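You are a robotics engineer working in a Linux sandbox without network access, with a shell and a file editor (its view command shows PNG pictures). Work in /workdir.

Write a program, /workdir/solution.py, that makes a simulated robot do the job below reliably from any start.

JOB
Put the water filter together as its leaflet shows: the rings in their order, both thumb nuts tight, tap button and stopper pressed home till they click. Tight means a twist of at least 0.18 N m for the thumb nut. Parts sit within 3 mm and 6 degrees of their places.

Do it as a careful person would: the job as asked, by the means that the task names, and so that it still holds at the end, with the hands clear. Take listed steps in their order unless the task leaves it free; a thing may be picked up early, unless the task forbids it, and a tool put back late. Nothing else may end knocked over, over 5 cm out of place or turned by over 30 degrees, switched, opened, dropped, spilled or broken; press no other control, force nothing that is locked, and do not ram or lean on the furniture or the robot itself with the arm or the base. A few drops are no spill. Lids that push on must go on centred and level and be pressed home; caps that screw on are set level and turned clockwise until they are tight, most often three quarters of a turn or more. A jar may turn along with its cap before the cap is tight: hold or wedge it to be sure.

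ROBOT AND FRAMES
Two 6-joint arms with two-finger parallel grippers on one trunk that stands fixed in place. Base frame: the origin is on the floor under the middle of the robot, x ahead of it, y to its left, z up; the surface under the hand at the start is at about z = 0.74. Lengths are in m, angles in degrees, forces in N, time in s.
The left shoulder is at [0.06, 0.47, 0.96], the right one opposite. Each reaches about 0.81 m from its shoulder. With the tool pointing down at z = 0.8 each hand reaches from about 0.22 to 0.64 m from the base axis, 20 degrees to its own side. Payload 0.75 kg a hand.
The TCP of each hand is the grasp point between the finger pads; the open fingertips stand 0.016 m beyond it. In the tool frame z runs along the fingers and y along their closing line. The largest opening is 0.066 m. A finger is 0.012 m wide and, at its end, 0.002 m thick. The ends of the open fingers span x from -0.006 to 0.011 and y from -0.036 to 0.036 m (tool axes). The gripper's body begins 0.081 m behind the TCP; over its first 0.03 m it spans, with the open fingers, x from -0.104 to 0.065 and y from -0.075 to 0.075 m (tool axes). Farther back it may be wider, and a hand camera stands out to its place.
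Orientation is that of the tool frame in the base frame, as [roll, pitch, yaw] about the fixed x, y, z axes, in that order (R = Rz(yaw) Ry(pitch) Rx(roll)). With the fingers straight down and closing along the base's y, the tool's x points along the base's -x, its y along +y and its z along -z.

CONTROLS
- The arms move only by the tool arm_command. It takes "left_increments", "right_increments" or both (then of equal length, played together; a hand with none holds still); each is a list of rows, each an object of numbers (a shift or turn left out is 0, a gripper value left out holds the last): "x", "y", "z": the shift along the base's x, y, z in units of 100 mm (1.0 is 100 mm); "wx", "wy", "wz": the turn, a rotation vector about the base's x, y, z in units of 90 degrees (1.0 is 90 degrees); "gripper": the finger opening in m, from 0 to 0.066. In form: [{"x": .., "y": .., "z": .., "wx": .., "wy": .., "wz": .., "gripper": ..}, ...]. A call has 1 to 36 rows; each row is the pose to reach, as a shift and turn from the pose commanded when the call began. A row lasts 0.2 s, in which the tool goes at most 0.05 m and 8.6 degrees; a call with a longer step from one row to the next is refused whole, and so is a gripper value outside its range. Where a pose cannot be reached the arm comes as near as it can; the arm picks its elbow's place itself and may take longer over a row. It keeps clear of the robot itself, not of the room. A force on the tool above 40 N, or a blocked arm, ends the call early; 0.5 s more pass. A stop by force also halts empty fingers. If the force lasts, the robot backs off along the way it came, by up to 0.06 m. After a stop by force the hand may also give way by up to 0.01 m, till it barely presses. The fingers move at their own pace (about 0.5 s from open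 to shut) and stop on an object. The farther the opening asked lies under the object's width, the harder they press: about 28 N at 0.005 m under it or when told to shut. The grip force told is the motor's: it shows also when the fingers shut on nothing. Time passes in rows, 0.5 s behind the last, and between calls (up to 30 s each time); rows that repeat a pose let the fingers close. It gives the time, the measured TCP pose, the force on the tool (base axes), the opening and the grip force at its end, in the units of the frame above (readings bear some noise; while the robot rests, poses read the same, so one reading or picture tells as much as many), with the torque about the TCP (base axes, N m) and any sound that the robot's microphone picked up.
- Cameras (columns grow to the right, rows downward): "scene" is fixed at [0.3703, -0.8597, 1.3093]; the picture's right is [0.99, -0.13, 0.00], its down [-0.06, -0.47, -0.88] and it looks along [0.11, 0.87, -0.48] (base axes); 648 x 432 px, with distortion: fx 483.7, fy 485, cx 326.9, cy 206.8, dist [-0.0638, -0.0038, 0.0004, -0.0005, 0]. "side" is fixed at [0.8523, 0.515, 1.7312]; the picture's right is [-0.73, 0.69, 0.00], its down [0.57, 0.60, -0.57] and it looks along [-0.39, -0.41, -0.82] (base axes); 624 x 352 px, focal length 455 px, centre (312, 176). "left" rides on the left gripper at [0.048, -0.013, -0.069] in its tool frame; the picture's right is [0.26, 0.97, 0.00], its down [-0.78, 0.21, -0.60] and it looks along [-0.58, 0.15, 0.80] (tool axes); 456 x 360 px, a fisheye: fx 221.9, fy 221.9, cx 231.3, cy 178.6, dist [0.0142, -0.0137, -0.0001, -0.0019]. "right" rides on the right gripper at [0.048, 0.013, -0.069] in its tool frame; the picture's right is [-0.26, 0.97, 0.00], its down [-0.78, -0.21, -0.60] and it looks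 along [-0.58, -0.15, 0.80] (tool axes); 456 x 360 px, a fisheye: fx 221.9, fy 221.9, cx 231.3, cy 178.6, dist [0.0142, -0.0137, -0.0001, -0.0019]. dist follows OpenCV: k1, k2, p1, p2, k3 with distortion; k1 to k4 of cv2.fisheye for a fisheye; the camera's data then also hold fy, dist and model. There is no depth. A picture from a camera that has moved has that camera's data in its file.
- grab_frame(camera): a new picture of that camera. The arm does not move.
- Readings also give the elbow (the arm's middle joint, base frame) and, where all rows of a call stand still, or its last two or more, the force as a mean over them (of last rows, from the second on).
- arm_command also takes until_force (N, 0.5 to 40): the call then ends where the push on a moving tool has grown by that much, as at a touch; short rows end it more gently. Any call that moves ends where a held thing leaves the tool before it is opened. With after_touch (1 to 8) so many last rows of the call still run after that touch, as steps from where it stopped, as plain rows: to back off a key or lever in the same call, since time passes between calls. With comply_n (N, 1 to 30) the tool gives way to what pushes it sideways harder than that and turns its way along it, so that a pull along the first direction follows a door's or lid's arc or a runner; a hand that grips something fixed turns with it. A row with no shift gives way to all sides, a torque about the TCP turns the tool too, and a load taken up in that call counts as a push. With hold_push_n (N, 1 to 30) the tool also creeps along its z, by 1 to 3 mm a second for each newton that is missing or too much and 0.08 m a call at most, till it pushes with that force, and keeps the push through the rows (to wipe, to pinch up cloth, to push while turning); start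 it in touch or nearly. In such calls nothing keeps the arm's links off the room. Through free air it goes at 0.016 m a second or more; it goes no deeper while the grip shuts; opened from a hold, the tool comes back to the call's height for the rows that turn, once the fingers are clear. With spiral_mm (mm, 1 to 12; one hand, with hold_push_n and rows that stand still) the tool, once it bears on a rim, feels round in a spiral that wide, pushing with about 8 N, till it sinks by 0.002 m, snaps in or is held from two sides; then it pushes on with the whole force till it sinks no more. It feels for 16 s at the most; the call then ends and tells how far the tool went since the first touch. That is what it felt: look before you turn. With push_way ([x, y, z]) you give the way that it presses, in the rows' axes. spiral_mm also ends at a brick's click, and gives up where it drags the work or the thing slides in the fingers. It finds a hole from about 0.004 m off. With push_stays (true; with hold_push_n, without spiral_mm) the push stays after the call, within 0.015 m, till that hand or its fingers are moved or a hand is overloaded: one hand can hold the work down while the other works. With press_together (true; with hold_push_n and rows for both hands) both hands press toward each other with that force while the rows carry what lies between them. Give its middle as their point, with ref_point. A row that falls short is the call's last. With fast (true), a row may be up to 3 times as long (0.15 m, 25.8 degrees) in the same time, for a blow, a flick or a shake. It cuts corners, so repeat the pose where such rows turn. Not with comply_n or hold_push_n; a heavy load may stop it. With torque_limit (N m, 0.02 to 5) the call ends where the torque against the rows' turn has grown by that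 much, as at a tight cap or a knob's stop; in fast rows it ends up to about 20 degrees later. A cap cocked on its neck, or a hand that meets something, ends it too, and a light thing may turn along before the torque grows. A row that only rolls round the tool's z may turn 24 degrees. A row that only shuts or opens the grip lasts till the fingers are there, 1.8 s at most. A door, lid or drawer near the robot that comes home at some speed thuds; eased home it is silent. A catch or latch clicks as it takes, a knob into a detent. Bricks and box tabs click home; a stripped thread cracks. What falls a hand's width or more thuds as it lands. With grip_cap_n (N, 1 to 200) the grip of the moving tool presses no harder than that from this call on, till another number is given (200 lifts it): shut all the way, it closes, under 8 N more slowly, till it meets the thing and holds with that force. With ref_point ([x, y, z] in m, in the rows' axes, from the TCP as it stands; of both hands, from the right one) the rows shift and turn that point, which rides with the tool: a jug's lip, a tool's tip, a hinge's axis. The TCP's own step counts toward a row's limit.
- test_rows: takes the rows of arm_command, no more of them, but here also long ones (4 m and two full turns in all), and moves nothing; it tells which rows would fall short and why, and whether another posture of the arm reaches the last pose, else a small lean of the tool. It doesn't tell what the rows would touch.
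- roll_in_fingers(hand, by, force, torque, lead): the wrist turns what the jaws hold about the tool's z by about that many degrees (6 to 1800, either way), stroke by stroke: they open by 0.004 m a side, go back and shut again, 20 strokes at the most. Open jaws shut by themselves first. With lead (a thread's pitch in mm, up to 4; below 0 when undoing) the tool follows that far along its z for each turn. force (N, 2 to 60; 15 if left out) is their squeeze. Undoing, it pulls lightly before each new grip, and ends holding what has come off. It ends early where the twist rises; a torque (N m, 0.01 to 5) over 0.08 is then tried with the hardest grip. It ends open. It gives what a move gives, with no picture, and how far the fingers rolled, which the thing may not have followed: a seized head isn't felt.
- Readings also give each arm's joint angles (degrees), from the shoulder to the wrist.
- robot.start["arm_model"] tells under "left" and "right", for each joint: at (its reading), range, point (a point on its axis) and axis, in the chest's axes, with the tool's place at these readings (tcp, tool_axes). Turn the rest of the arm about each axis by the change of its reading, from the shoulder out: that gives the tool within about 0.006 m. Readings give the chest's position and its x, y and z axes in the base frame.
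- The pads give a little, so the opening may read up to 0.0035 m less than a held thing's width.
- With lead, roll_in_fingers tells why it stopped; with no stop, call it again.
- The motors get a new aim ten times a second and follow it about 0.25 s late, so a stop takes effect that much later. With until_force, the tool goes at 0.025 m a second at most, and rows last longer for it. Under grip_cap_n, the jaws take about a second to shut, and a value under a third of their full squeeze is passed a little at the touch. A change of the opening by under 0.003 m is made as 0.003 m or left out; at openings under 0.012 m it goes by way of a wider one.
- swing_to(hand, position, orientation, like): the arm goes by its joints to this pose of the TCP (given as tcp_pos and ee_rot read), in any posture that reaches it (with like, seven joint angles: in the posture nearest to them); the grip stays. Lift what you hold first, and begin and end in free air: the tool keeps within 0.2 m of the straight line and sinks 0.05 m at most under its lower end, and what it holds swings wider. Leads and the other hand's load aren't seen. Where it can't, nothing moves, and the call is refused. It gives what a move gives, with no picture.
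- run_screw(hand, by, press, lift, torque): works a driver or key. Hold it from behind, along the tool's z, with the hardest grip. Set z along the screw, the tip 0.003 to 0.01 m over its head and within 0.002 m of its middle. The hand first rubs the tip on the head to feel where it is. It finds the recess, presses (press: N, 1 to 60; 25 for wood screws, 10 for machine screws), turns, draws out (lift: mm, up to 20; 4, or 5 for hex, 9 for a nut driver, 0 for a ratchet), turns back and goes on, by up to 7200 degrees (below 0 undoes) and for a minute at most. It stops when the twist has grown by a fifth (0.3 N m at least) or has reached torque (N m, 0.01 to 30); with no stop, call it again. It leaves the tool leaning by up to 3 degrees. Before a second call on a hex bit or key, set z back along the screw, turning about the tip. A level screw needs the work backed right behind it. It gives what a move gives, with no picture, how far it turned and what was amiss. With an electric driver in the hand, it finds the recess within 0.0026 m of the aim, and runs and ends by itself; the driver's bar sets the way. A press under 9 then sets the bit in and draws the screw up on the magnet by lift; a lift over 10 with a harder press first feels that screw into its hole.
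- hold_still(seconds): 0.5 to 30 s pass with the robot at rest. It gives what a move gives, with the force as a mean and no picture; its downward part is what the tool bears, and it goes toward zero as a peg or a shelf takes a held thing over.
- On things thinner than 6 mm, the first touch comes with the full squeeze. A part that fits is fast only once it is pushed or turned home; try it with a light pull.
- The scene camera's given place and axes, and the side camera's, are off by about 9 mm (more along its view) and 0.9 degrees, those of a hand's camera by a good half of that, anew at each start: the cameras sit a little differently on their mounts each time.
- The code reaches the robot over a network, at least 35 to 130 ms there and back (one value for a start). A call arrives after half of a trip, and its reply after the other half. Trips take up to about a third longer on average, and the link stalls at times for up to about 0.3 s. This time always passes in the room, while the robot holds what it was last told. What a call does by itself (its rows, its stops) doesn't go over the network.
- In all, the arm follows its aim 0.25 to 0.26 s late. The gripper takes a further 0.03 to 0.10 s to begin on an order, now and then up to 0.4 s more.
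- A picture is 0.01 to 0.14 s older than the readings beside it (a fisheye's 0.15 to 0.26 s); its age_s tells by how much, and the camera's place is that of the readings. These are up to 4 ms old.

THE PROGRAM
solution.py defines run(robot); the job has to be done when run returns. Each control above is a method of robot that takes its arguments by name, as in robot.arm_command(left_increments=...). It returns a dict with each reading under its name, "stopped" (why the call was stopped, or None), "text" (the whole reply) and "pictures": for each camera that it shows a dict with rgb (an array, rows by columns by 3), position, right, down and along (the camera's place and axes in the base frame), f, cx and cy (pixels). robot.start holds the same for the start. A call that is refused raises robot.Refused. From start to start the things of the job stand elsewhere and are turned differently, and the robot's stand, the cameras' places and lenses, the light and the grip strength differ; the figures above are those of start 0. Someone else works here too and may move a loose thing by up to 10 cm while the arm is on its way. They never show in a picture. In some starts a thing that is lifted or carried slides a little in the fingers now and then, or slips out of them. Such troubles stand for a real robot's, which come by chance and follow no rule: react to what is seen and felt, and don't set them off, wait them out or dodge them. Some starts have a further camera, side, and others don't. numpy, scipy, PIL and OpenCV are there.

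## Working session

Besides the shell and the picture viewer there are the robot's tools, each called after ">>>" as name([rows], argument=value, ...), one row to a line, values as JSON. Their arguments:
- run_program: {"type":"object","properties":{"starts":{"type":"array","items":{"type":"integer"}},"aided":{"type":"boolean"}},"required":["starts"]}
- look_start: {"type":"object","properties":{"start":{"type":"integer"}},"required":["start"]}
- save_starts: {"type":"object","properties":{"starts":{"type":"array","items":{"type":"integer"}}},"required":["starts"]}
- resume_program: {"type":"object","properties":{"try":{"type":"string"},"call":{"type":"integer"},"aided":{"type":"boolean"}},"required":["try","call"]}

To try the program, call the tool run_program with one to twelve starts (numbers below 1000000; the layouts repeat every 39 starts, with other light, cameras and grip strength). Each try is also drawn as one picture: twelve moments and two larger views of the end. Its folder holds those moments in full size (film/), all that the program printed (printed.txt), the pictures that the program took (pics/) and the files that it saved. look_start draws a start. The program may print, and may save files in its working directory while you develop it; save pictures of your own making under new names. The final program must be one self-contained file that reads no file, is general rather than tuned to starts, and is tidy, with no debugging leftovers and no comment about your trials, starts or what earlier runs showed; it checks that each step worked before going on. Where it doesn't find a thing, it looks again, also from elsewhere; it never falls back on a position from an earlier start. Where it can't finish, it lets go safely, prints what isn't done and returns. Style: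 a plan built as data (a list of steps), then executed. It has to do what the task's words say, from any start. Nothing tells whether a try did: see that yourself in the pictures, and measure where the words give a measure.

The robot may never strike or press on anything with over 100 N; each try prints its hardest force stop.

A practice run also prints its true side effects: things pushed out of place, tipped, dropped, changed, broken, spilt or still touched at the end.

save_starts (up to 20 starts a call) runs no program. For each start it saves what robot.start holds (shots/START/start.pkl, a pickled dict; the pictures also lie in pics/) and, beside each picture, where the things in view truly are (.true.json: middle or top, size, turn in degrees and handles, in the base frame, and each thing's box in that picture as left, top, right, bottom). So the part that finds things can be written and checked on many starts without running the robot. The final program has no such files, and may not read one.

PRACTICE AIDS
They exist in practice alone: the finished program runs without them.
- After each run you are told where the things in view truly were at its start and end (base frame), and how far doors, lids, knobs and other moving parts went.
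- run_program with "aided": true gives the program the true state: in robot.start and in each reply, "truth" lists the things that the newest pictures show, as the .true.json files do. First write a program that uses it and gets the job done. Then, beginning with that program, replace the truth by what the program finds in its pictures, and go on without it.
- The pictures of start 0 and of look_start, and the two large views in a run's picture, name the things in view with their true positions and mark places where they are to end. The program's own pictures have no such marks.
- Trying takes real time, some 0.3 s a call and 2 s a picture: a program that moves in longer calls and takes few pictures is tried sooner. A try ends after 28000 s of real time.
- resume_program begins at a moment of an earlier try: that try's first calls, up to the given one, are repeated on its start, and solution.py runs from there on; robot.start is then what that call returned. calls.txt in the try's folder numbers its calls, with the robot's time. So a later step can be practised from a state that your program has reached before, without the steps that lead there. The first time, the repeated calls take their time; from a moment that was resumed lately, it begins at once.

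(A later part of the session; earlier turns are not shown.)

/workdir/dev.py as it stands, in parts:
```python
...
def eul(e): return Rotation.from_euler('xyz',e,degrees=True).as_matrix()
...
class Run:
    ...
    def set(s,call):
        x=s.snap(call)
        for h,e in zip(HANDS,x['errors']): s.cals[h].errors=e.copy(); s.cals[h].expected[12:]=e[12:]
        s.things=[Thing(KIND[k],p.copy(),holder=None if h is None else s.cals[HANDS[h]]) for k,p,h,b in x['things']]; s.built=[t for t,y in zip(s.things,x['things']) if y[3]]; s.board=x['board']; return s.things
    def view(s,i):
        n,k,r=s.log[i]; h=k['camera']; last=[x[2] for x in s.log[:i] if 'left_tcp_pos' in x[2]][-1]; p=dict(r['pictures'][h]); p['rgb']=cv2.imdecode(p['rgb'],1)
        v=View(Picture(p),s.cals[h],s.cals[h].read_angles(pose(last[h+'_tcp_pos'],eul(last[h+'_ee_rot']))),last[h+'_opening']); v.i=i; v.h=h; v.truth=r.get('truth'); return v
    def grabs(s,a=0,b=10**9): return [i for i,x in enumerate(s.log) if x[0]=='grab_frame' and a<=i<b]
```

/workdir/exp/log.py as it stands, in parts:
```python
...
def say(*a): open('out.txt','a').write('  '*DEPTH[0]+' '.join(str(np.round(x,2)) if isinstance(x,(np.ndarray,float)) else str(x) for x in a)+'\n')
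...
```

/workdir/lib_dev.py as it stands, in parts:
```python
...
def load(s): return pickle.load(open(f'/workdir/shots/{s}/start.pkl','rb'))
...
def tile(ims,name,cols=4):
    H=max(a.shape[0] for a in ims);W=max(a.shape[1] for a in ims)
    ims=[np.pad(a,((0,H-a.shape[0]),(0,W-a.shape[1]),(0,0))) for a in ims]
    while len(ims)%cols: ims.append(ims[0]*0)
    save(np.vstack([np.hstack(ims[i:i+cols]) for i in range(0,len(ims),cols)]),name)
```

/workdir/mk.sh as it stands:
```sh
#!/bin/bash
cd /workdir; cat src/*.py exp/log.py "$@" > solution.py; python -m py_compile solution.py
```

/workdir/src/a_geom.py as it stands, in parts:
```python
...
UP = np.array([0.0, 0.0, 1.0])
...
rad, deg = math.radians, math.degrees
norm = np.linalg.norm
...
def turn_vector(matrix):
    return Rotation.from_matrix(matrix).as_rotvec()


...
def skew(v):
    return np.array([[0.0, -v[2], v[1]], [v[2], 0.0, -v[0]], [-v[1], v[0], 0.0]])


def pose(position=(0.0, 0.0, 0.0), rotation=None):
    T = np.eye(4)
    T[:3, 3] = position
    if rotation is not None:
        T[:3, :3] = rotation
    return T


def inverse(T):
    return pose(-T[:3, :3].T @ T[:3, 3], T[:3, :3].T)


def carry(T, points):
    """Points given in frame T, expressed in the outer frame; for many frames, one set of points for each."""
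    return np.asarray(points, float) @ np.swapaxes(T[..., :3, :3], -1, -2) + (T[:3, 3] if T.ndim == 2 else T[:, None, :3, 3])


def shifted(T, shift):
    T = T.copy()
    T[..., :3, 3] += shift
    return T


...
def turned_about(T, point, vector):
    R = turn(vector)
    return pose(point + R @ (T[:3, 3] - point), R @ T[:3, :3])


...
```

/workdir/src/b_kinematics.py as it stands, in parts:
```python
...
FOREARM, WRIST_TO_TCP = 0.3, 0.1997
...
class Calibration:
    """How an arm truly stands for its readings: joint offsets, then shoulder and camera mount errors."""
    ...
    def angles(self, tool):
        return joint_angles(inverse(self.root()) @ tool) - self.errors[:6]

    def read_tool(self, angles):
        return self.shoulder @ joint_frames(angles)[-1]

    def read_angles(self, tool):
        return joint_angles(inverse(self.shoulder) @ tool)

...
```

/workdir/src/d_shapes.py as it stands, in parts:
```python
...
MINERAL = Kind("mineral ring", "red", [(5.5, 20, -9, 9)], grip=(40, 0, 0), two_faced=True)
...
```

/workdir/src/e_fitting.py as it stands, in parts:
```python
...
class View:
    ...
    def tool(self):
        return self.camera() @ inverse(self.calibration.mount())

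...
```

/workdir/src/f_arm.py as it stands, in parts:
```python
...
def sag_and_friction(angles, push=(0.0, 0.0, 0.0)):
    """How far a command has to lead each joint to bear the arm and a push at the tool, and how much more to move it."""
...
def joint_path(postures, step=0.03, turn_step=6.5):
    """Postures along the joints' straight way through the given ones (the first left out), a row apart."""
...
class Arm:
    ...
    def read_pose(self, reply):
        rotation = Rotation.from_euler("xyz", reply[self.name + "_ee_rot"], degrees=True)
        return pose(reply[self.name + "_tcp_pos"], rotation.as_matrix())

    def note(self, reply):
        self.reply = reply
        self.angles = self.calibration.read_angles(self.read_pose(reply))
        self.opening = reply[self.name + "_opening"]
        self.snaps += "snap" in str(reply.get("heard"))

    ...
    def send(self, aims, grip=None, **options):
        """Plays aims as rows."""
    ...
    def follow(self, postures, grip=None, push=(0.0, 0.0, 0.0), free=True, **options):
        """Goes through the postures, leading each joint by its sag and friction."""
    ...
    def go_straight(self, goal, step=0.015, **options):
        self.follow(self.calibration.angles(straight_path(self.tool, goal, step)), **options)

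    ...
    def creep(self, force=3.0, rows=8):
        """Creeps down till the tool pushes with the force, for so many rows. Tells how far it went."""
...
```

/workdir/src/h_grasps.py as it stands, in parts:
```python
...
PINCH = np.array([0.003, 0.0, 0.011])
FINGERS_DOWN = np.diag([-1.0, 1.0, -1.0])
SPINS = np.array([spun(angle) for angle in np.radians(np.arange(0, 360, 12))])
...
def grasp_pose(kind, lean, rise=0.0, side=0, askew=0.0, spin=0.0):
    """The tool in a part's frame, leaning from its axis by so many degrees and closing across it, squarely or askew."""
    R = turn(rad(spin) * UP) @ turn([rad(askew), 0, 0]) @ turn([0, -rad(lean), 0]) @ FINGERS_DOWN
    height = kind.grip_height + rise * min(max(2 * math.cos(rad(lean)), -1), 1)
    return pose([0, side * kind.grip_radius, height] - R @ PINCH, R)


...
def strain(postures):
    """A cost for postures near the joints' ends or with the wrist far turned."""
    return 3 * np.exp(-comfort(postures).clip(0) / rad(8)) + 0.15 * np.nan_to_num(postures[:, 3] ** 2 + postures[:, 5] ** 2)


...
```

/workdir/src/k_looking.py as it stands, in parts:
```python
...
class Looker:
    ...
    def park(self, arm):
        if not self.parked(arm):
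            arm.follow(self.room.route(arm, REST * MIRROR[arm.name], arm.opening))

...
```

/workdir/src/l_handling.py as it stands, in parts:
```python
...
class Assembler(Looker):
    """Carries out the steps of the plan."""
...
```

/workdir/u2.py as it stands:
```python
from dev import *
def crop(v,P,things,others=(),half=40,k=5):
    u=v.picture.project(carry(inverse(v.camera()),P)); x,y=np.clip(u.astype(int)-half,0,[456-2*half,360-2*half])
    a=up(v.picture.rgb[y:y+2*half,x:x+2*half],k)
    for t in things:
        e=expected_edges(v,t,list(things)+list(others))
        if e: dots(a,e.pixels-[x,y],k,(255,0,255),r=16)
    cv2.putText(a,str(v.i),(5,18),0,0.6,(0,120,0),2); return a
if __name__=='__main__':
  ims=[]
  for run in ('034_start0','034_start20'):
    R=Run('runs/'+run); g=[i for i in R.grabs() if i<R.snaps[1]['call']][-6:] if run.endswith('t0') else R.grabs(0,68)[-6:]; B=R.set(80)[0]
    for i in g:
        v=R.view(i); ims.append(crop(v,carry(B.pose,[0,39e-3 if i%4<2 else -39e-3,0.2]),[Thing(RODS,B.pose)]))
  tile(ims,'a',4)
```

```bash
cd /workdir; sed -i 's/^BUTTON = .*/BUTTON = Kind("tap button", "red", [(3.8, 13.25, -9, 3), (0, 13.25, 3, 6.3), (0, 12.1, 6.3, 9.2)], grip=(26, 0, 0), count=1)/' src/d_shapes.py
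cat > u10.py <<'E'
from dev import *
for run,a,b in (('034_start0',300,333),('034_start20',315,346)):
  R=Run('runs/'+run)
  for i in range(a,min(b,len(R.log))):
    n,k,r=R.log[i]; h='left' if run.endswith('t0') else 'right'
    if n=='grab_frame':
        bb=[o for o in r.get('truth') or [] if o['name']=='filter base']; print(i,'grab',bb and (bb[0]['centre'],bb[0]['yaw'],bb[0]['tilt']))
    else:
        q=R.cals[h].read_angles(pose(r[h+'_tcp_pos'],eul(r[h+'_ee_rot']))); rows=k.get(h+'_increments',[{}])
        print(i,len(rows),(R.cals[h].tool(q)[:3,3]*1e3).round(1),np.degrees(q).round(0),np.round(r[h+'_force']),'last',np.round([rows[-1].get(c,0)*100 for c in 'xyz'],1),[x for x in k if 'incr' not in x])
E
python u10.py
```

```text
300 7 [444.3 149.5 994.2] [-24.  29.  72. -45.  86. -75.] [ 2. -0.  4.] last [ -3.2  -3.7 -17.7] []
301 8 [444.3 148.7 996. ] [-24.  29.  71. -45.  86. -76.] [ 3. -0.  4.] last [-0.4 -0.1  2.7] []
302 8 [443.3 149.  994.3] [-24.  29.  72. -45.  86. -76.] [ 5. -1.  3.] last [-0.3  0.4  1. ] []
303 8 [443.4 150.  994.6] [-24.  29.  71. -45.  86. -76.] [ 6. -2.  2.] last [0.2 0.1 1.1] []
304 8 [444.  149.2 996.4] [-24.  29.  71. -45.  86. -76.] [ 5. -0.  3.] last [ 0.1 -0.2  1. ] []
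305 grab ([0.417, 0.096, 0.861], -93.0, 0)
306 7 [443.5 150.1 990.8] [-24.  29.  72. -44.  86. -75.] [ 3. -0.  4.] last [ 0.7  0.3 -8.8] []
307 8 [444.3 149.6 990.7] [-24.  29.  72. -44.  86. -76.] [1. 0. 4.] last [ 0.7 -0.2 -1.4] []
308 grab ([0.417, 0.096, 0.861], -93.0, 0)
309 7 [445.9 149.8 988.5] [-24.  29.  73. -45.  84. -74.] [ 6.  0. 11.] last [-0.2  0.4 -8.2] []
310 8 [445.5 150.4 988.2] [-23.  28.  74. -45.  83. -73.] [ 7. -1. 14.] last [-1.3  0.5 -5.2] []
311 8 [444.3 151.6 987.9] [-23.  28.  75. -45.  83. -72.] [ 5.  2. 16.] last [-0.8  0.1 -3.6] []
312 8 [444.1 151.7 987.9] [-23.  28.  75. -45.  83. -72.] [ 5.  3. 18.] last [-0.1 -0.3 -2.1] []
313 8 [444.8 150.4 987.9] [-23.  28.  75. -45.  83. -72.] [ 3.  4. 18.] last [-0.1 -0.3 -2.1] []
314 8 [444.7 150.3 987.8] [-23.  28.  75. -45.  82. -72.] [ 3.  4. 21.] last [-0.3  0.1 -2.1] []
315 8 [444.3 150.7 987.8] [-23.  28.  75. -46.  82. -71.] [ 4.  3. 21.] last [-0.3  0.1 -2.1] []
316 8 [444.2 150.9 987.5] [-23.  28.  75. -46.  82. -71.] [ 3.  3. 23.] last [-0.1  0.  -2.1] []
317 8 [444.2 150.2 987.3] [-23.  27.  76. -46.  82. -71.] [ 6.  4. 24.] last [-0.1 -0.  -2. ] []
318 grab ([0.417, 0.095, 0.861], -93.0, 0)
319 7 [ 439.   152.7 1008. ] [-23.  26.  75. -45.  84. -74.] [ 1.  0. -5.] last [-0.8  3.6 64.8] []
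320 2 [ 438.7  151.7 1007.6] [-24.  25.  75. -45.  84. -74.] [ 1.  0. -1.] last [-1.6 -1.4 -8.3] []
321 6 [ 439.2  151.7 1048.6] [-24.  24.  69. -44.  89. -79.] [-2.  2. -6.] last [-0.6  1.9 47.3] []
322 2 [ 438.5  151.  1048.4] [-24.  24.  68. -44.  89. -79.] [-1.  1. -2.] last [-0.8 -1.9 -7. ] []
323 6 [ 437.2  149.9 1087.4] [-24.  24.  61. -44.  94. -84.] [-14.   6.  -6.] last [ 1.2  0.7 36.4] []
324 2 [ 437.1  149.8 1089.1] [-24.  24.  60. -44.  95. -84.] [-4.  4. -3.] last [-4.2 -1.4  2.7] []
325 6 [ 438.   150.  1128.6] [-24.  26.  49. -44. 101. -90.] [-15.   7.  -9.] last [ 1.8  1.4 38. ] []
326 2 [ 436.7  149.9 1129.7] [-24.  26.  49. -44. 101. -90.] [-8.  4. -6.] last [-2.9 -0.4  3.2] []
327 6 [ 437.   150.4 1170.7] [-24.  32.  31. -47. 111. -99.] [-17.   8. -12.] last [ 0.5  1.6 36.8] []
328 2 [ 435.7  150.3 1173.6] [ -24.   32.   30.  -47.  111. -100.] [-14.   7. -10.] last [-3.4 -0.2  4.7] []
329 3 [ 435.8  150.1 1184. ] [ -24.   37.   19.  -49.  115. -105.] [ 5. -1.  4.] last [ 0.6 -0.2  8.4] []
330 23 [427.3 160.  947.1] [-39.  31.  66.  -2.  89. -28.] [ 3. -7.  5.] last [   4.9   19.3 -243.3] []
331 22 [415.1 204.5 908.9] [-45.  27.  84.  19.  79.   3.] [-0. -1. -1.] last [ -59.3  112.2 -128.7] []
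315 8 [543.  -82.  993.8] [38. 35. 57.  2. 59.  4.] [16. 13.  3.] last [-0.  -0.3 -1.6] []
316 8 [ 544.4  -81.3 1000.9] [38. 34. 56.  2. 60.  4.] [10. 10.  4.] last [0.4 0.1 0.7] []
317 8 [543.9 -83.4 993.4] [38. 34. 57.  2. 59.  4.] [13. 12.  2.] last [-0.1 -0.2 -1.5] []
318 8 [ 544.2  -81.2 1000.3] [38. 34. 56.  2. 60.  4.] [11.  9.  3.] last [0.1 0.5 0.8] []
319 8 [544.1 -81.7 998.7] [38. 34. 56.  2. 59.  3.] [10. 10.  3.] last [-0.  -0.2 -1.3] []
320 grab ([0.524, -0.04, 0.861], -88.0, 0)
321 8 [543.2 -78.8 993.2] [39. 35. 56.  1. 59.  4.] [5. 5. 3.] last [ -0.6   1.4 -12.9] []
322 8 [544.4 -82.2 993.8] [38. 35. 56.  2. 59.  4.] [3. 4. 2.] last [-0.5 -1.5  2.5] []
323 8 [543.  -81.4 993.2] [38. 35. 56.  2. 59.  4.] [8. 8. 3.] last [-0.9  0.7  1.5] []
324 8 [542.1 -81.4 992.9] [38. 35. 56.  2. 59.  4.] [10.  9.  3.] last [-0.1  0.1  1.1] []
325 8 [541.9 -80.4 995.5] [38. 35. 56.  1. 60.  4.] [8. 8. 3.] last [0.2 0.2 1.2] []
326 8 [542.3 -81.5 995.2] [38. 35. 56.  2. 60.  4.] [8. 6. 3.] last [ 0.2 -0.1  0.4] []
327 grab ([0.524, -0.04, 0.861], -88.0, 0)
328 8 [539.3 -79.4 993.7] [39. 35. 56. -0. 60.  4.] [5. 5. 3.] last [-2.1  1.2 -6.8] []
329 8 [540.9 -79.7 994.7] [39. 35. 56. -0. 60.  4.] [4. 4. 4.] last [ 0.9  0.1 -0.9] []
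330 8 [541.1 -79.8 991.6] [39. 35. 56.  0. 60.  4.] [5. 5. 4.] last [-0.2  0.2 -1.1] []
331 8 [540.6 -78.4 992. ] [39. 35. 56. -0. 59.  4.] [10. 10.  8.] last [-0.2  0.2  0.3] []
332 8 [541.  -78.5 994.6] [39. 35. 55.  0. 60.  4.] [2. 4. 4.] last [-0.  -0.3  0.1] []
333 8 [540.6 -78.2 992.1] [39. 35. 56.  0. 59.  4.] [7. 8. 5.] last [-0.2 -0.2 -0.6] []
334 8 [539.7 -77.8 992.2] [39. 35. 56. -0. 60.  4.] [2. 2. 4.] last [-0.  -0.3  0.1] []
335 8 [540.  -78.2 992.1] [39. 35. 56.  0. 59.  4.] [10. 10.  7.] last [ 0.2 -0.4  0.1] []
336 8 [541.2 -80.4 992.6] [39. 35. 56.  0. 60.  4.] [1. 2. 5.] last [ 0.2 -0.3  0.1] []
337 grab ([0.524, -0.04, 0.861], -88.0, 0)
338 2 [540.7 -80.4 992.3] [39. 35. 56.  0. 60.  4.] [ 2.  2. -2.] last [-0.3  1.3 10. ] []
339 6 [ 541.6  -81.6 1031.8] [39. 35. 48.  1. 68.  4.] [-16. -12.  -6.] last [ 1.2 -1.6 33.9] []
340 23 [ 397.9 -236.3  815.9] [  20.   26.  109.   42.   52. -114.] [-4.  0.  3.] last [-137.3 -148.  -222.3] []
341 7 [ 401.1 -234.5  782.4] [  20.   32.  108.   45.   49. -118.] [-6. -3.  4.] last [  2.6   5.4 -32.8] []
342 8 [ 401.3 -233.9  773.5] [  20.   33.  108.   46.   48. -120.] [-8. -6.  9.] last [0. 0. 0.] ['hold_push_n', 'push_way']
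343 8 [ 401.6 -233.7  773.5] [  20.   33.  108.   46.   48. -120.] [-8. -4. 10.] last [0. 0. 0.] ['hold_push_n', 'push_way']
344 2 [ 401.2 -233.   774.2] [  20.   33.  108.   46.   48. -120.] [-6. -1.  0.] last [ 2.5 -2.1  5.4] []
345 3 [ 401.9 -233.5  773.8] [  20.   33.  108.   46.   48. -120.] [-5. -2.  1.] last [0. 0. 0.] []
```

```bash
cd /workdir; cat > u11.py <<'E'
from dev import *
for run in sys.argv[1:]:
  R=Run('runs/'+run); P=None; line=''
  for i,(n,k,r) in enumerate(R.log):
    if n!='arm_command': continue
    h='left' if 'left_increments' in k else 'right'; T=R.set(i); held=[t for t in T if t.holder]
    q=R.cals[h].read_angles(pose(r[h+'_tcp_pos'],eul(r[h+'_ee_rot']))); p=carry(R.cals[h].tool(q),held[0].place if held else PINCH)*1e3
    if 'hold_push_n' in k and held:
        if not line: line=f'{i} {h} r{norm(p[:2]-R.cals[h].shoulder[:2,3]*1e3):.0f} '; P0=P
        line+=str((p-P0).round(1).tolist())
    elif line: print(line); line=''
    P=p
E
python u11.py 034_start0 034_start20
```

```text
88 left r453 [0.2, 0.2, -15.1][0.6, 0.4, -19.8]
131 right r648 [-0.5, -0.9, -28.8][-0.6, -0.9, -46.2][-0.5, -0.8, -64.9][-0.6, -0.9, -81.2][-0.4, -0.9, -88.2][-0.7, -0.7, -92.8][-0.4, -0.6, -94.3]
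160 left r506 [0.8, 0.4, -19.2][0.9, 0.5, -33.7][1.0, 0.4, -53.1][1.0, 0.5, -69.5][0.6, 0.6, -80.2][0.6, 0.4, -85.1][0.5, 0.6, -88.7]
200 right r647 [-0.9, -0.2, -4.3][-1.2, -0.4, -23.8][-1.7, -0.7, -46.2][-1.9, -1.1, -67.7][-1.4, -0.6, -76.1][-1.2, -0.3, -76.1]
236 left r501 [-1.3, -1.1, -13.0][-1.2, -1.5, -13.0]
247 left r501 [-0.4, -1.4, -8.8][-0.5, -1.7, -8.8]
264 left r502 [-1.7, -0.9, -12.8][-1.7, -1.3, -12.8]
278 left r499 [-0.9, -1.2, -12.0][-1.1, -1.2, -12.0]
294 left r499 [-1.2, -0.9, -13.3][-1.3, -1.1, -13.4]
99 left r631 [0.7, -0.2, -17.8]
143 right r623 [-0.1, -0.5, -21.1][0.1, -0.2, -42.5][-0.1, -0.3, -63.8][-0.1, -0.4, -81.6][0.0, -0.5, -92.0]
170 left r677 [1.3, -1.3, -11.8][1.3, -1.3, -23.6][1.0, -1.3, -29.5][1.3, -1.3, -32.6]
185 left r680 [0.6, -0.3, -7.6][0.3, -0.6, -8.5]
216 left r677 [-0.7, -0.3, -14.7][-0.4, -0.8, -30.6][-0.3, -0.8, -54.0][-0.9, -0.5, -77.9][-0.4, -1.7, -87.9][-0.4, -1.9, -88.1]
253 right r623 [0.1, -0.9, -7.2][-0.2, -1.1, -10.9]
275 right r623 [-0.9, -0.6, -4.6][-1.1, -1.1, -6.2]
284 right r627 [0.6, 0.8, -4.2][0.6, 0.7, -4.2]
293 right r623 [-0.2, -0.5, -7.4][-0.2, -1.0, -8.0]
305 right r627 [0.5, 0.5, -4.3][0.6, 0.5, -4.3]
342 right r416 [0.2, 0.6, -8.8][0.5, 0.8, -8.9]
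```

```bash
cd /workdir
cat > exp/e40.py <<'E'
def steer(self, goal, point, gain, rows, centre):
    out=[]
    if centre:
        aim = turned_about(self.aim, self.calibration.shoulder[:3, 3], -self.lead[0] * UP); self.lead[0]=0
        self.send([aim])
    for _ in range(16):
        miss = carry(goal, point) - carry(self.tool, point)
        out.append((miss*1e3).round(1).tolist())
        if miss[2] > -0.001: break
        lever = self.tool[:3, :3] @ (point + WRIST_TO_TCP * UP)
        vector = np.linalg.pinv(-skew(lever)[:2]) @ miss[:2]
        if norm(miss[:2])>3e-4: self.aim_=turned_about(self.aim, carry(self.aim, -WRIST_TO_TCP * UP), gain * vector)
        else: self.aim_=self.aim
        before = self.angles
        self.send([self.aim_] * rows, hold_push_n=3, push_way=[0, 0, -1])
        sag, friction = sag_and_friction(self.angles)
        self.lead = (self.lead + 12 * (self.angles - before)).clip(sag - friction, sag + friction)
        self.aim, self.aim_checks = shifted(self.aim, UP * (self.calibration.read_tool(self.angles + self.lead) - self.aim)[2, 3]), 1
    return out
def _run(robot):
    w=Assembler(robot); w.room.board=pose([.39,0,.746]); arm=w.arms[0]; w.park(w.arms[1]); dice=np.random.default_rng(1); n=0
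    while n<12:
        p=np.array([dice.uniform(.35,.58),dice.uniform(-.08,.25),1.02]); l=dice.choice([-40,0,15,30,45])
        tools=pose(p)@SPINS@grasp_pose(MINERAL,l); q=arm.calibration.angles(shifted(tools,0.05*UP)); c=strain(q)+strain(arm.calibration.angles(tools))
        if c.min()>2.5: continue
        goal=tools[c.argmin()]; arm.follow(joint_path([arm.angles,q[c.argmin()]])); arm.go_straight(shifted(goal,0.03*UP),0.005)
        gain,rows,centre=[(0.8,2,1),(0.8,1,1),(0.8,2,0)][n%3]; n+=1
        say(l,np.degrees(q[c.argmin()]).round(),gain,rows,centre); o=steer(arm,goal,PINCH,gain,rows,centre); say('  ',' '.join(f'{norm(x[:2]):.1f}/{-x[2]:.0f}' for x in o))
        arm.creep(rows=3); say('   then',((carry(goal,PINCH)-carry(arm.tool,PINCH))*1e3).round(1))
E
./mk.sh exp/e40.py
```

```text
(no output)
```

>>> run_program(starts=[2], aided=true)

```text
start 2: the program ran to its end; ended at 193 s after 172 calls; force stops 0; side effects: none; picture: runs/035_start2/film.png
truly, at the start (base frame, m): filter base middle [0.498, 0.032, 0.861], turned -100.0 degrees; rubber seat middle [0.28, 0.113, 0.756], turned 37.0 degrees; mineral ring middle [0.272, 0.231, 0.761], turned 31.0 degrees; upper tank middle [0.533, 0.369, 0.804], turned -103.0 degrees; carbon ring middle [0.438, 0.185, 0.761], turned 85.0 degrees; ceramic candle middle [0.367, 0.221, 0.783], turned 81.0 degrees; rubber seat middle [0.427, -0.196, 0.756], turned 71.0 degrees; mineral ring middle [0.234, -0.245, 0.758], turned -137.0 degrees; carbon ring middle [0.315, 0.021, 0.761], turned -33.0 degrees; sand ring middle [0.285, 0.366, 0.761], turned 86.0 degrees; sand ring middle [0.528, -0.157, 0.761], turned 31.0 degrees; ceramic candle middle [0.37, -0.107, 0.783], turned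 -92.0 degrees; tank lid middle [0.432, -0.416, 0.767], turned -16.0 degrees; thumb nut middle [0.348, 0.446, 0.76], turned -57.0 degrees; thumb nut middle [0.25, -0.414, 0.748], turned -129.0 degrees; filler stopper middle [0.46, -0.118, 0.764], turned 15.0 degrees
truly, at the end (base frame, m): filter base middle [0.498, 0.032, 0.861], turned -100.0 degrees; rubber seat middle [0.28, 0.113, 0.756], turned 37.0 degrees; mineral ring middle [0.272, 0.231, 0.761], turned 31.0 degrees; upper tank middle [0.533, 0.369, 0.804], turned -103.0 degrees; carbon ring middle [0.438, 0.185, 0.761], turned 85.0 degrees; ceramic candle middle [0.367, 0.221, 0.783], turned 81.0 degrees; rubber seat middle [0.427, -0.196, 0.756], turned 71.0 degrees; mineral ring middle [0.234, -0.245, 0.758], turned -137.0 degrees; carbon ring middle [0.315, 0.021, 0.761], turned -33.0 degrees; sand ring middle [0.285, 0.366, 0.761], turned 86.0 degrees; sand ring middle [0.528, -0.157, 0.761], turned 31.0 degrees; ceramic candle middle [0.37, -0.107, 0.783], turned -92.0 degrees; tank lid middle [0.432, -0.416, 0.767], turned -16.0 degrees; thumb nut middle [0.348, 0.446, 0.76], turned -57.0 degrees; thumb nut middle [0.25, -0.414, 0.748], turned -129.0 degrees; filler stopper middle [0.46, -0.118, 0.764], turned 15.0 degrees
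```

```bash
cd /workdir; cat runs/035_start2/out.txt
```

```text
-40 [-13.  21.  67. -40.  95. -88.] 0.8 2 1
   2.5/29 1.5/23 0.3/21 0.2/15 0.0/12 0.2/8 0.3/6 0.7/1 0.4/-2
   then [ 0.2 -0.3  8. ]
0 [-36.  27.  47.   0. 106.   0.] 0.8 1 1
   0.4/30 0.4/29 0.2/27 0.7/26 0.1/25 0.3/23 0.3/22 0.2/21 0.7/19 0.7/17 0.8/16 0.4/16 0.8/15 0.5/12 0.6/10 0.7/9
   then [ 0.5  1.5 -2.6]
45 [-36.  18.  73. -12.  45.  17.] 0.8 2 0
   1.9/31 0.6/26 0.1/21 0.2/15 0.4/11 0.2/7 0.5/2 0.2/-3
   then [ 0.5 -0.5 11. ]
15 [-24.  41.  24.   0. 100.  -0.] 0.8 2 1
   1.7/32 0.1/28 0.6/23 0.1/18 0.9/13 0.5/10 0.4/4 0.5/-0
   then [0.6 0.  8.8]
45 [-44.  18.  73.  19.  47. -28.] 0.8 1 1
   1.9/26 1.5/26 1.0/25 0.1/22 0.8/18 1.3/18 0.9/18 0.7/16 0.9/15 0.2/14 1.0/11 0.8/10 0.7/9 1.0/8 0.8/5 1.0/4
   then [-0.2 -0.8  5.5]
0 [-35.   9.  75.   0.  96.   1.] 0.8 2 0
   1.3/32 0.9/30 0.4/27 0.6/24 0.7/22 0.4/18 0.2/15 0.5/12 0.5/10 0.5/6 0.7/3 0.6/0
   then [-0.1 -0.7  5.4]
30 [-37.  26.  54.   0.  70.  -1.] 0.8 2 1
   0.3/32 1.2/29 0.3/23 0.4/17 0.1/14 0.3/8 0.1/2 0.4/-2
   then [ 0.6 -0.2  7.8]
15 [-38.   6.  79.   1.  79.  -2.] 0.8 1 1
   1.2/29 1.1/27 1.3/26 0.5/24 0.3/24 0.2/22 0.3/21 0.4/19 0.4/18 0.3/17 0.3/17 0.2/16 0.2/14 0.2/13 0.2/12 0.4/12
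   then [ 0.6  0.2 -3.3]
45 [-37.  12.  82. -22.  46.  33.] 0.8 2 0
   1.2/32 0.5/28 0.6/22 0.4/18 0.3/14 0.5/9 0.8/4 1.7/-1
   then [1.4 1.1 8.3]
30 [-42.  -6.  98.   4.  58.  -7.] 0.8 2 1
   0.2/29 0.3/26 0.5/22 0.6/17 0.5/14 0.4/10 0.7/6 1.0/2 1.2/-3
   then [-0.6 -0.8  8.7]
45 [-41.   8.  87.  28.  47. -41.] 0.8 1 1
   0.5/31 0.1/31 0.3/30 0.2/28 0.4/27 0.6/26 0.4/25 0.4/24 0.8/23 1.1/22 0.8/22 0.4/20 0.7/19 0.8/17 0.9/16 0.5/16
   then [ 0.3 -0.8 -9.8]
30 [-43. -10. 102.   4.  58.  -8.] 0.8 2 0
   0.4/32 0.6/28 0.6/24 0.7/19 0.7/16 0.8/12 1.5/8 0.9/3 0.9/0
   then [0.2 0.3 7.4]
turned [] cpu 1.95
```

```bash
cd /workdir; cat > u12.py <<'E'
from dev import *
R=Run.__new__(Run); log=pickle.load(open('runs/035_start2/log.pkl','rb')); c=Calibration([.06,.47,.96],np.eye(4)); last=None; n=0; was=False
for i,(nm,k,r) in enumerate(log):
    if nm!='arm_command' or 'left_increments' not in k: continue
    q=c.read_angles(pose(r['left_tcp_pos'],eul(r['left_ee_rot']))); hp='hold_push_n' in k; n+=hp and not was; was=hp
    if hp and n in (9,10,12):
        row=k['left_increments'][0]; T=c.read_tool(q); T0=c.read_tool(last); v=np.array([row['wx'],row['wy'],row['wz']])*rad(90)
        print(n,'cmd',np.round([row[a]*100 for a in 'xyz'],1),np.degrees(v).round(2),'got',((T-T0)[:3,3]*1e3).round(1),np.degrees(turn_vector(T[:3,:3]@T0[:3,:3].T)).round(2),'dq',np.degrees(q-last).round(2))
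    last=q
E
python u12.py
```

```text
9 cmd [ 0.4  0.7 -0.4] [ 0.23 -0.05  0.15] got [ 0.8  0.6 -4.8] [ 0.02 -0.23  0.31] dq [-0.02  0.04  0.91 -0.03 -1.17  0.2 ]
9 cmd [-0.2  0.3 -0.3] [ 0.12  0.08 -0.01] got [-0.2  0.9 -5.2] [0.09 0.05 0.1 ] dq [ 0.04  0.03  0.91 -0.29 -0.81  0.42]
9 cmd [-0.1 -0.4  0.3] [-0.14 -0.02 -0.05] got [ 0.1 -0.3 -4.7] [ 0. -0. -0.] dq [-0.02  0.2   0.63 -0.37 -0.77  0.49]
9 cmd [-0.1 -0.2  0.1] [-0.05  0.02 -0.04] got [-0.2  0.  -4.3] [-0. -0.  0.] dq [-0.02  0.12  0.67 -0.38 -0.72  0.48]
9 cmd [0. 0. 0.] [0. 0. 0.] got [-0.2  0.2 -4.8] [ 0.  0. -0.] dq [ 0.01  0.12  0.76 -0.46 -0.8   0.6 ]
9 cmd [ 0.2 -0.3  0.4] [-0.13 -0.07 -0.01] got [ 0.8  0.1 -4.5] [0.  0.  0.1] dq [ 0.05  0.27  0.5  -0.36 -0.71  0.45]
9 cmd [-0.5 -0.4  0.1] [-0.11  0.08 -0.12] got [-1.4 -2.  -5.2] [-0.37  0.03 -0.61] dq [-0.04  0.29  0.75 -1.62 -0.83  1.82]
9 cmd [0. 0. 0.] [0. 0. 0.] got [-0.5  0.4 -7.3] [ 0.04 -0.06 -0.03] dq [-0.01  0.21  1.14 -0.79 -1.22  1.07]
10 cmd [0. 0. 0.] [0. 0. 0.] got [ 0.3 -0.2 -2.9] [ 0.07 -0.05 -0.15] dq [ 0.01  0.13  0.42  0.02 -0.54  0.14]
10 cmd [0. 0. 0.] [0. 0. 0.] got [-0.1 -0.2 -4.6] [0. 0. 0.] dq [-0.04  0.12  0.76  0.07 -0.87 -0.12]
10 cmd [-0.   0.4 -0.1] [0.1  0.01 0.04] got [-0.6  0.7 -4.5] [ 0.06  0.08 -0.1 ] dq [ 0.06 -0.01  0.84 -0.07 -0.74  0.13]
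10 cmd [ 0.5 -0.2  0.3] [-0.07 -0.15  0.02] got [ 0.5 -0.7 -3.7] [-0.  -0.  -0.1] dq [-0.    0.26  0.43 -0.03 -0.69  0.07]
10 cmd [ 0.1  0.4 -0.1] [ 0.1  -0.01  0.05] got [-0.2  0.3 -3.5] [-0.06 -0.08 -0.  ] dq [ 0.01 -0.01  0.72  0.05 -0.81 -0.06]
10 cmd [0.2 0.1 0.1] [ 0.03 -0.06  0.03] got [-0.2 -0.3 -4.2] [-0.   0.  -0.1] dq [-0.03  0.14  0.66  0.   -0.8   0.02]
10 cmd [0.4 0.4 0.1] [ 0.09 -0.1   0.07] got [ 1.4  0.6 -3.9] [ 0.03 -0.4   0.35] dq [-0.02  0.13  0.71  0.64 -1.08 -0.65]
10 cmd [-0.7 -0.1 -0.3] [ 0.    0.22 -0.07] got [-0.8  1.  -4.8] [ 0.19  0.11 -0.05] dq [ 0.02  0.05  0.81  0.08 -0.66 -0.  ]
10 cmd [0. 0. 0.] [0. 0. 0.] got [ 0.4 -0.4 -6. ] [ 0.07 -0.05 -0.05] dq [-0.04  0.36  0.78  0.17 -1.12 -0.13]
12 cmd [-0.1  0.3 -0.1] [0.09 0.03 0.03] got [-0.  -0.2 -3.4] [-0. -0.  0.] dq [-0.03  0.09  0.56  0.05 -0.65 -0.09]
12 cmd [-0.1  0.5 -0.2] [0.13 0.04 0.05] got [-0.2  0.  -4.7] [-0.  -0.  -0.1] dq [ 0.01  0.07  0.83 -0.02 -0.91  0.05]
12 cmd [ 0.1  0.5 -0.1] [ 0.13 -0.01  0.06] got [-0.6  0.7 -4.5] [ 0.06  0.08 -0.1 ] dq [ 0.06 -0.01  0.84 -0.07 -0.74  0.13]
12 cmd [ 0.5 -0.1  0.3] [-0.04 -0.17  0.04] got [ 0.4 -0.7 -3.2] [ 0. -0. -0.] dq [-0.05  0.23  0.38  0.06 -0.61 -0.11]
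12 cmd [ 0.2  0.5 -0. ] [ 0.12 -0.06  0.07] got [-0.4  0.3 -3.9] [ 0.06  0.08 -0.1 ] dq [ 0.03  0.07  0.65 -0.06 -0.63  0.11]
12 cmd [0.6 0.2 0.2] [ 0.05 -0.16  0.07] got [ 2.   0.9 -3.9] [ 0.61 -0.2   0.25] dq [-0.03  0.43  0.24  0.86 -0.38 -0.52]
12 cmd [-1.  -0.5 -0.3] [-0.11  0.28 -0.14] got [-1.4  0.2 -4.9] [-0.15  0.24  0.05] dq [-0.01 -0.01  0.93 -0.21 -0.84 -0.11]
12 cmd [ 0.1 -0.7  0.3] [-0.19 -0.06 -0.07] got [ 1.  -1.2 -3. ] [-0.06 -0.08 -0.  ] dq [-0.04  0.35  0.25  0.09 -0.69 -0.14]
12 cmd [0. 0. 0.] [0. 0. 0.] got [-1.1  0.1 -7.6] [-0.32 -0.14 -0.2 ] dq [ 0.02 -0.02  1.6  -0.17 -1.92  0.11]
```

```bash
cd /workdir; cat > exp/e41.py <<'E'
def _run(robot):
    w=Assembler(robot); w.room.board=pose([.39,0,.746]); arm=w.arms[0]
    top=pose([.50,.47,1.04],FINGERS_DOWN)
    def rd(r): return np.r_[np.array(r['left_tcp_pos'])*1e3,np.degrees(turn_vector(arm.read_pose(r)[:3,:3]@FINGERS_DOWN.T))]
    for name,row in [('none',{}),('x.3',dict(x=.003)),('x.8',dict(x=.008)),('wy.08',dict(wy=.08/90)),('wy.25',dict(wy=.25/90)),('y.3',dict(y=.003)),('y.8',dict(y=.008)),('wx.08',dict(wx=.08/90)),('wx.25',dict(wx=.25/90))]:
        arm.follow(joint_path([arm.angles,arm.calibration.angles(shifted(top,.03*UP))])); arm.go_straight(top,0.005)
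        r=robot.arm_command(left_increments=[dict(x=0.0)]*4,hold_push_n=3,push_way=[0,0,-1]); a=rd(r); out=[]
        for i in range(12):
            r=robot.arm_command(left_increments=[row if i<9 else dict(x=0.0) or row]*2 if row else [dict(x=0.0)]*2,hold_push_n=3,push_way=[0,0,-1]); out.append(rd(r)-a)
        out=np.array(out); say(name,'dz',out[-1,2])
        for j,c in ((0,'x'),(4,'wy'),(1,'y'),(3,'wx')): say('   ',c,' '.join(f'{v:5.1f}' for v in out[:,j]))
        arm.note(r); arm.lead=sag_and_friction(arm.angles)[0]; arm.aim=arm.calibration.read_tool(arm.angles+arm.lead); arm.aim_checks=0
E
./mk.sh exp/e41.py
```

```text
(no output)
```

>>> run_program(starts=[2], aided=true)

```text
start 2: the program ran to its end; ended at 155 s after 135 calls; force stops 0; side effects: none; picture: runs/036_start2/film.png
truly, at the start (base frame, m): filter base middle [0.498, 0.032, 0.861], turned -100.0 degrees; rubber seat middle [0.28, 0.113, 0.756], turned 37.0 degrees; mineral ring middle [0.272, 0.231, 0.761], turned 31.0 degrees; upper tank middle [0.533, 0.369, 0.804], turned -103.0 degrees; carbon ring middle [0.438, 0.185, 0.761], turned 85.0 degrees; ceramic candle middle [0.367, 0.221, 0.783], turned 81.0 degrees; rubber seat middle [0.427, -0.196, 0.756], turned 71.0 degrees; mineral ring middle [0.234, -0.245, 0.758], turned -137.0 degrees; carbon ring middle [0.315, 0.021, 0.761], turned -33.0 degrees; sand ring middle [0.285, 0.366, 0.761], turned 86.0 degrees; sand ring middle [0.528, -0.157, 0.761], turned 31.0 degrees; ceramic candle middle [0.37, -0.107, 0.783], turned -92.0 degrees; tank lid middle [0.432, -0.416, 0.767], turned -16.0 degrees; thumb nut middle [0.348, 0.446, 0.76], turned -57.0 degrees; thumb nut middle [0.25, -0.414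, 0.748], turned -129.0 degrees; filler stopper middle [0.46, -0.118, 0.764], turned 15.0 degrees
truly, at the end (base frame, m): filter base middle [0.498, 0.032, 0.861], turned -100.0 degrees; rubber seat middle [0.28, 0.113, 0.756], turned 37.0 degrees; mineral ring middle [0.272, 0.231, 0.761], turned 31.0 degrees; upper tank middle [0.533, 0.369, 0.804], turned -103.0 degrees; carbon ring middle [0.438, 0.185, 0.761], turned 85.0 degrees; ceramic candle middle [0.367, 0.221, 0.783], turned 81.0 degrees; rubber seat middle [0.427, -0.196, 0.756], turned 71.0 degrees; mineral ring middle [0.234, -0.245, 0.758], turned -137.0 degrees; carbon ring middle [0.315, 0.021, 0.761], turned -33.0 degrees; sand ring middle [0.285, 0.366, 0.761], turned 86.0 degrees; sand ring middle [0.528, -0.157, 0.761], turned 31.0 degrees; ceramic candle middle [0.37, -0.107, 0.783], turned -92.0 degrees; tank lid middle [0.432, -0.416, 0.767], turned -16.0 degrees; thumb nut middle [0.348, 0.446, 0.76], turned -57.0 degrees; thumb nut middle [0.25, -0.414, 0.748], turned -129.0 degrees; filler stopper middle [0.46, -0.118, 0.764], turned 15.0 degrees
```

```bash
cd /workdir; cat runs/036_start2/out.txt
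```

```text
none dz -37.2
    x   0.1   0.1  -0.4  -0.5  -0.4  -0.6  -0.8  -0.7  -0.9  -1.2  -0.9  -1.7
    wy  -0.1  -0.1   0.0   0.0  -0.1  -0.1  -0.2  -0.3  -0.3  -0.3  -0.5  -0.4
    y  -0.2  -0.4  -0.3  -0.5  -0.6  -0.7  -0.6  -0.7  -0.7  -0.8  -0.9  -0.9
    wx  -0.0  -0.0   0.0   0.0  -0.0  -0.0  -0.0  -0.0  -0.0  -0.0  -0.0  -0.0
x.3 dz -31.1
    x   0.6   0.8   0.9   1.1   1.1   1.1   1.5   1.5   1.7   2.1   1.8   1.7
    wy  -0.1  -0.3  -0.3  -0.3  -0.4  -0.5  -0.5  -0.6  -0.8  -0.9  -0.9  -1.0
    y  -0.1   0.0  -0.2  -0.1   0.0   0.1   0.1   0.0  -0.1  -0.1   0.1   0.0
    wx   0.1   0.1   0.1   0.1   0.1   0.1   0.1   0.1   0.1   0.1   0.1   0.1
x.8 dz -31.7
    x   0.5   1.2   1.3   2.0   2.7   3.0   3.5   4.6   5.3   5.7   5.8   5.4
    wy  -0.2  -0.4  -0.5  -0.7  -0.9  -1.0  -1.2  -1.3  -1.2  -1.3  -1.3  -1.2
    y   0.1  -0.3  -0.5  -0.5  -0.3  -0.3  -0.6  -0.4  -0.5  -0.5  -0.6  -0.6
    wx  -0.0  -0.1  -0.1  -0.1  -0.1  -0.1  -0.1  -0.1  -0.1  -0.1  -0.1  -0.2
wy.08 dz -36.3
    x   0.2  -0.5   0.2   0.2   0.1  -0.5  -1.0  -0.2  -0.4  -0.3  -0.6  -0.7
    wy   0.0   0.1   0.0  -0.1  -0.1   0.0   0.2  -0.1  -0.0  -0.1  -0.1  -0.1
    y   0.0  -0.3  -0.1  -0.2  -0.4  -0.3   0.2  -0.1  -0.3  -0.4  -0.4  -0.4
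    wx   0.0   0.0  -0.0  -0.0  -0.0  -0.0   0.1   0.1   0.1   0.1   0.1   0.1
wy.25 dz -31.5
    x   0.3  -0.6  -1.1  -1.0  -0.8  -2.3  -1.9  -1.9  -2.3  -1.6  -2.3  -2.1
    wy  -0.1   0.1   0.2   0.2   0.1   0.5   0.4   0.4   0.5   0.5   0.6   0.6
    y  -0.1   0.2   1.4   1.3   1.3   1.0   1.0   1.1   0.8   0.6   0.7   0.7
    wx  -0.0   0.0   0.3   0.3   0.3   0.2   0.2   0.2   0.1   0.1   0.1   0.1
y.3 dz -38.7
    x   0.3  -0.3  -0.3  -0.4  -0.8  -0.9  -0.7  -0.9  -1.3  -1.5  -1.5  -1.8
    wy  -0.1   0.1   0.0   0.0   0.0   0.0  -0.1  -0.1  -0.2  -0.2  -0.3  -0.3
    y  -0.1  -0.2  -0.4  -0.5  -0.1  -0.3  -0.4  -0.1  -0.3  -0.3  -0.2  -0.4
    wx   0.0  -0.0   0.0   0.0   0.0   0.0   0.0   0.0   0.0   0.0   0.0   0.0
y.8 dz -36.5
    x   0.3  -0.1   0.2   0.5  -0.1  -0.3  -0.3  -0.4  -0.2  -0.4  -0.8  -0.5
    wy  -0.0   0.1  -0.0  -0.1  -0.0  -0.0  -0.1  -0.2  -0.3  -0.3  -0.2  -0.4
    y   0.0  -0.1  -0.2   0.4   1.0   2.2   2.2   3.9   4.4   4.4   4.2   4.3
    wx  -0.0   0.0  -0.0  -0.0  -0.0  -0.0  -0.0  -0.0  -0.0  -0.0  -0.0  -0.0
wx.08 dz -37.6
    x  -0.4  -0.3  -0.4  -0.6  -1.0  -0.7  -0.9  -1.2  -1.3  -1.2  -1.0  -1.1
    wy   0.0   0.1   0.0  -0.0  -0.0  -0.1  -0.1  -0.1  -0.2  -0.3  -0.4  -0.5
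    y  -0.1  -0.1  -0.3   0.0  -0.3  -0.5  -0.3  -0.5   0.1   0.0   0.1   0.2
    wx   0.0  -0.0  -0.0   0.2   0.2   0.2   0.2   0.2   0.4   0.4   0.5   0.7
wx.25 dz -34.9
    x  -0.5  -0.8  -0.9  -0.9  -0.7  -1.0  -1.4  -1.4  -1.6  -1.6  -1.3  -1.8
    wy   0.0  -0.1  -0.2  -0.2  -0.4  -0.4  -0.3  -0.4  -0.5  -0.5  -0.7  -0.7
    y   0.6   2.6   2.2   2.2   4.3   4.0   3.9   4.0   4.6   4.3   4.4   4.1
    wx   0.2   0.7   0.7   0.7   1.3   1.6   1.6   2.0   2.3   2.3   2.3   2.3
turned [] cpu 1.25
```

```bash
cd /workdir; cat > u13.py <<'E'
from dev import *
for run in sys.argv[1:]:
  R=Run('runs/'+run)
  for s in R.snaps:
    if s['name']!='pick': continue
    i=s['call']; P=s['thing'][0][1]; out=[]
    for j in range(i,i+12):
        n,k,r=R.log[j]
        if n!='arm_command': continue
        h='left' if 'left_increments' in k else 'right'; q=R.cals[h].read_angles(pose(r[h+'_tcp_pos'],eul(r[h+'_ee_rot']))); T=R.cals[h].tool(q); p=carry(inverse(T),P[:3,3])*1e3
        if norm(p)<35: out.append(f"{p.round(1)} op{r[h+'_opening']*1e3:.0f} F{r[h+'_force'][2]:.0f}")
    nxt=[x for x in R.snaps if x['call']>i and x['name']=='line_up'][0]
    print(s['args'][1][:12],s['args'][2][:14],*out,'-> seen',[(t[1][:3,3]*1e3).round(1) for t in nxt['things'] if t[2] is not None])
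E
python u13.py 034_start0 034_start20
```

```text
tap button[3 left lean1 c0. [ 4.7  0.6 13.7] op42 F4 [ 4.1  0.3 13.5] op42 F4 [ 4.3 -0.  12.4] op42 F4 [ 3.2 -0.3 12.4] op27 F4 -> seen [array([ 2.7,  1.1, 12.9])]
rubber seat[ right lean30 c [ 6.3  1.1 16.5] op66 F4 [ 6.1  2.1 16.5] op66 F4 [ 6.8 -0.6 17. ] op66 F5 [ 6.5  0.2 17. ] op53 F4 -> seen [array([ 5.4, -0.1, 18.9])]
rubber seat[ left lean0 c1. [ 3.  -0.3 17.4] op66 F4 [ 3.4 -0.3 17.1] op53 F2 -> seen [array([ 2.1,  0.9, 17.7])]
mineral ring right lean36 c [ 3.3  0.1 13. ] op56 F5 [ 3.4 -0.6 12.7] op39 F4 -> seen [array([ 3.8,  0.3, 11.6])]
mineral ring left lean15 c0 [ 1.5 -0.7 14.1] op56 F4 [ 0.6 -0.8 12.4] op56 F4 [ 1.2 -0.1 12.9] op56 F4 [ 1.7  0.  12.8] op39 F4 -> seen [array([ 1.4,  0.4, 12.8])]
tap button[4 left lean15 c1 [ 7.  -0.2 19.1] op42 F6 [ 7.2  0.4 17.7] op42 F6 [ 3.7 -0.6 14.9] op42 F6 [ 2.9 -0.5 13.5] op26 F5 -> seen [array([ 2.9,  1. , 11.4])]
rubber seat[ right lean24 c [ 6.2 -0.3 14.9] op66 F4 [ 7.2 -0.1 17.4] op66 F4 [ 7.3  0.3 17.3] op53 F3 -> seen [array([ 4.8, -0.6, 20.2])]
rubber seat[ left lean42 c1 [ 8.   0.8 15.3] op66 F4 [ 9.   0.7 14.8] op66 F5 [10.3  0.9 16. ] op66 F4 [11.1  1.1 15.6] op53 F4 -> seen [array([ 9. ,  1.1, 18.8])]
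mineral ring right lean30 c [ 2.8  0.5 11.4] op56 F4 [ 3.6 -0.5 12.5] op56 F4 [ 3.4 -1.6 12.5] op39 F3 -> seen [array([ 2.8,  0. , 11.8])]
```

```bash
cd /workdir; cat > u8.py <<'E'
from u2 import *
ims=[]
for run,ii in (('034_start0',(114,159)),('034_start20',(131,166))):
    R=Run('runs/'+run); g=R.grabs()
    for i in ii:
        i=min(g,key=lambda j:abs(j-i)); T=R.set(i+1); v=R.view(i); b=[t for t in T if t.holder][0]
        P=carry(v.tool(),b.place); v.picture.rgb=(255*(v.picture.rgb/255.)**.7).astype(np.uint8)
        ims.append(crop(v,P,[b],T,half=85,k=5))
tile(ims,'a',2)
E
python u8.py
```

```text
(no output)
```

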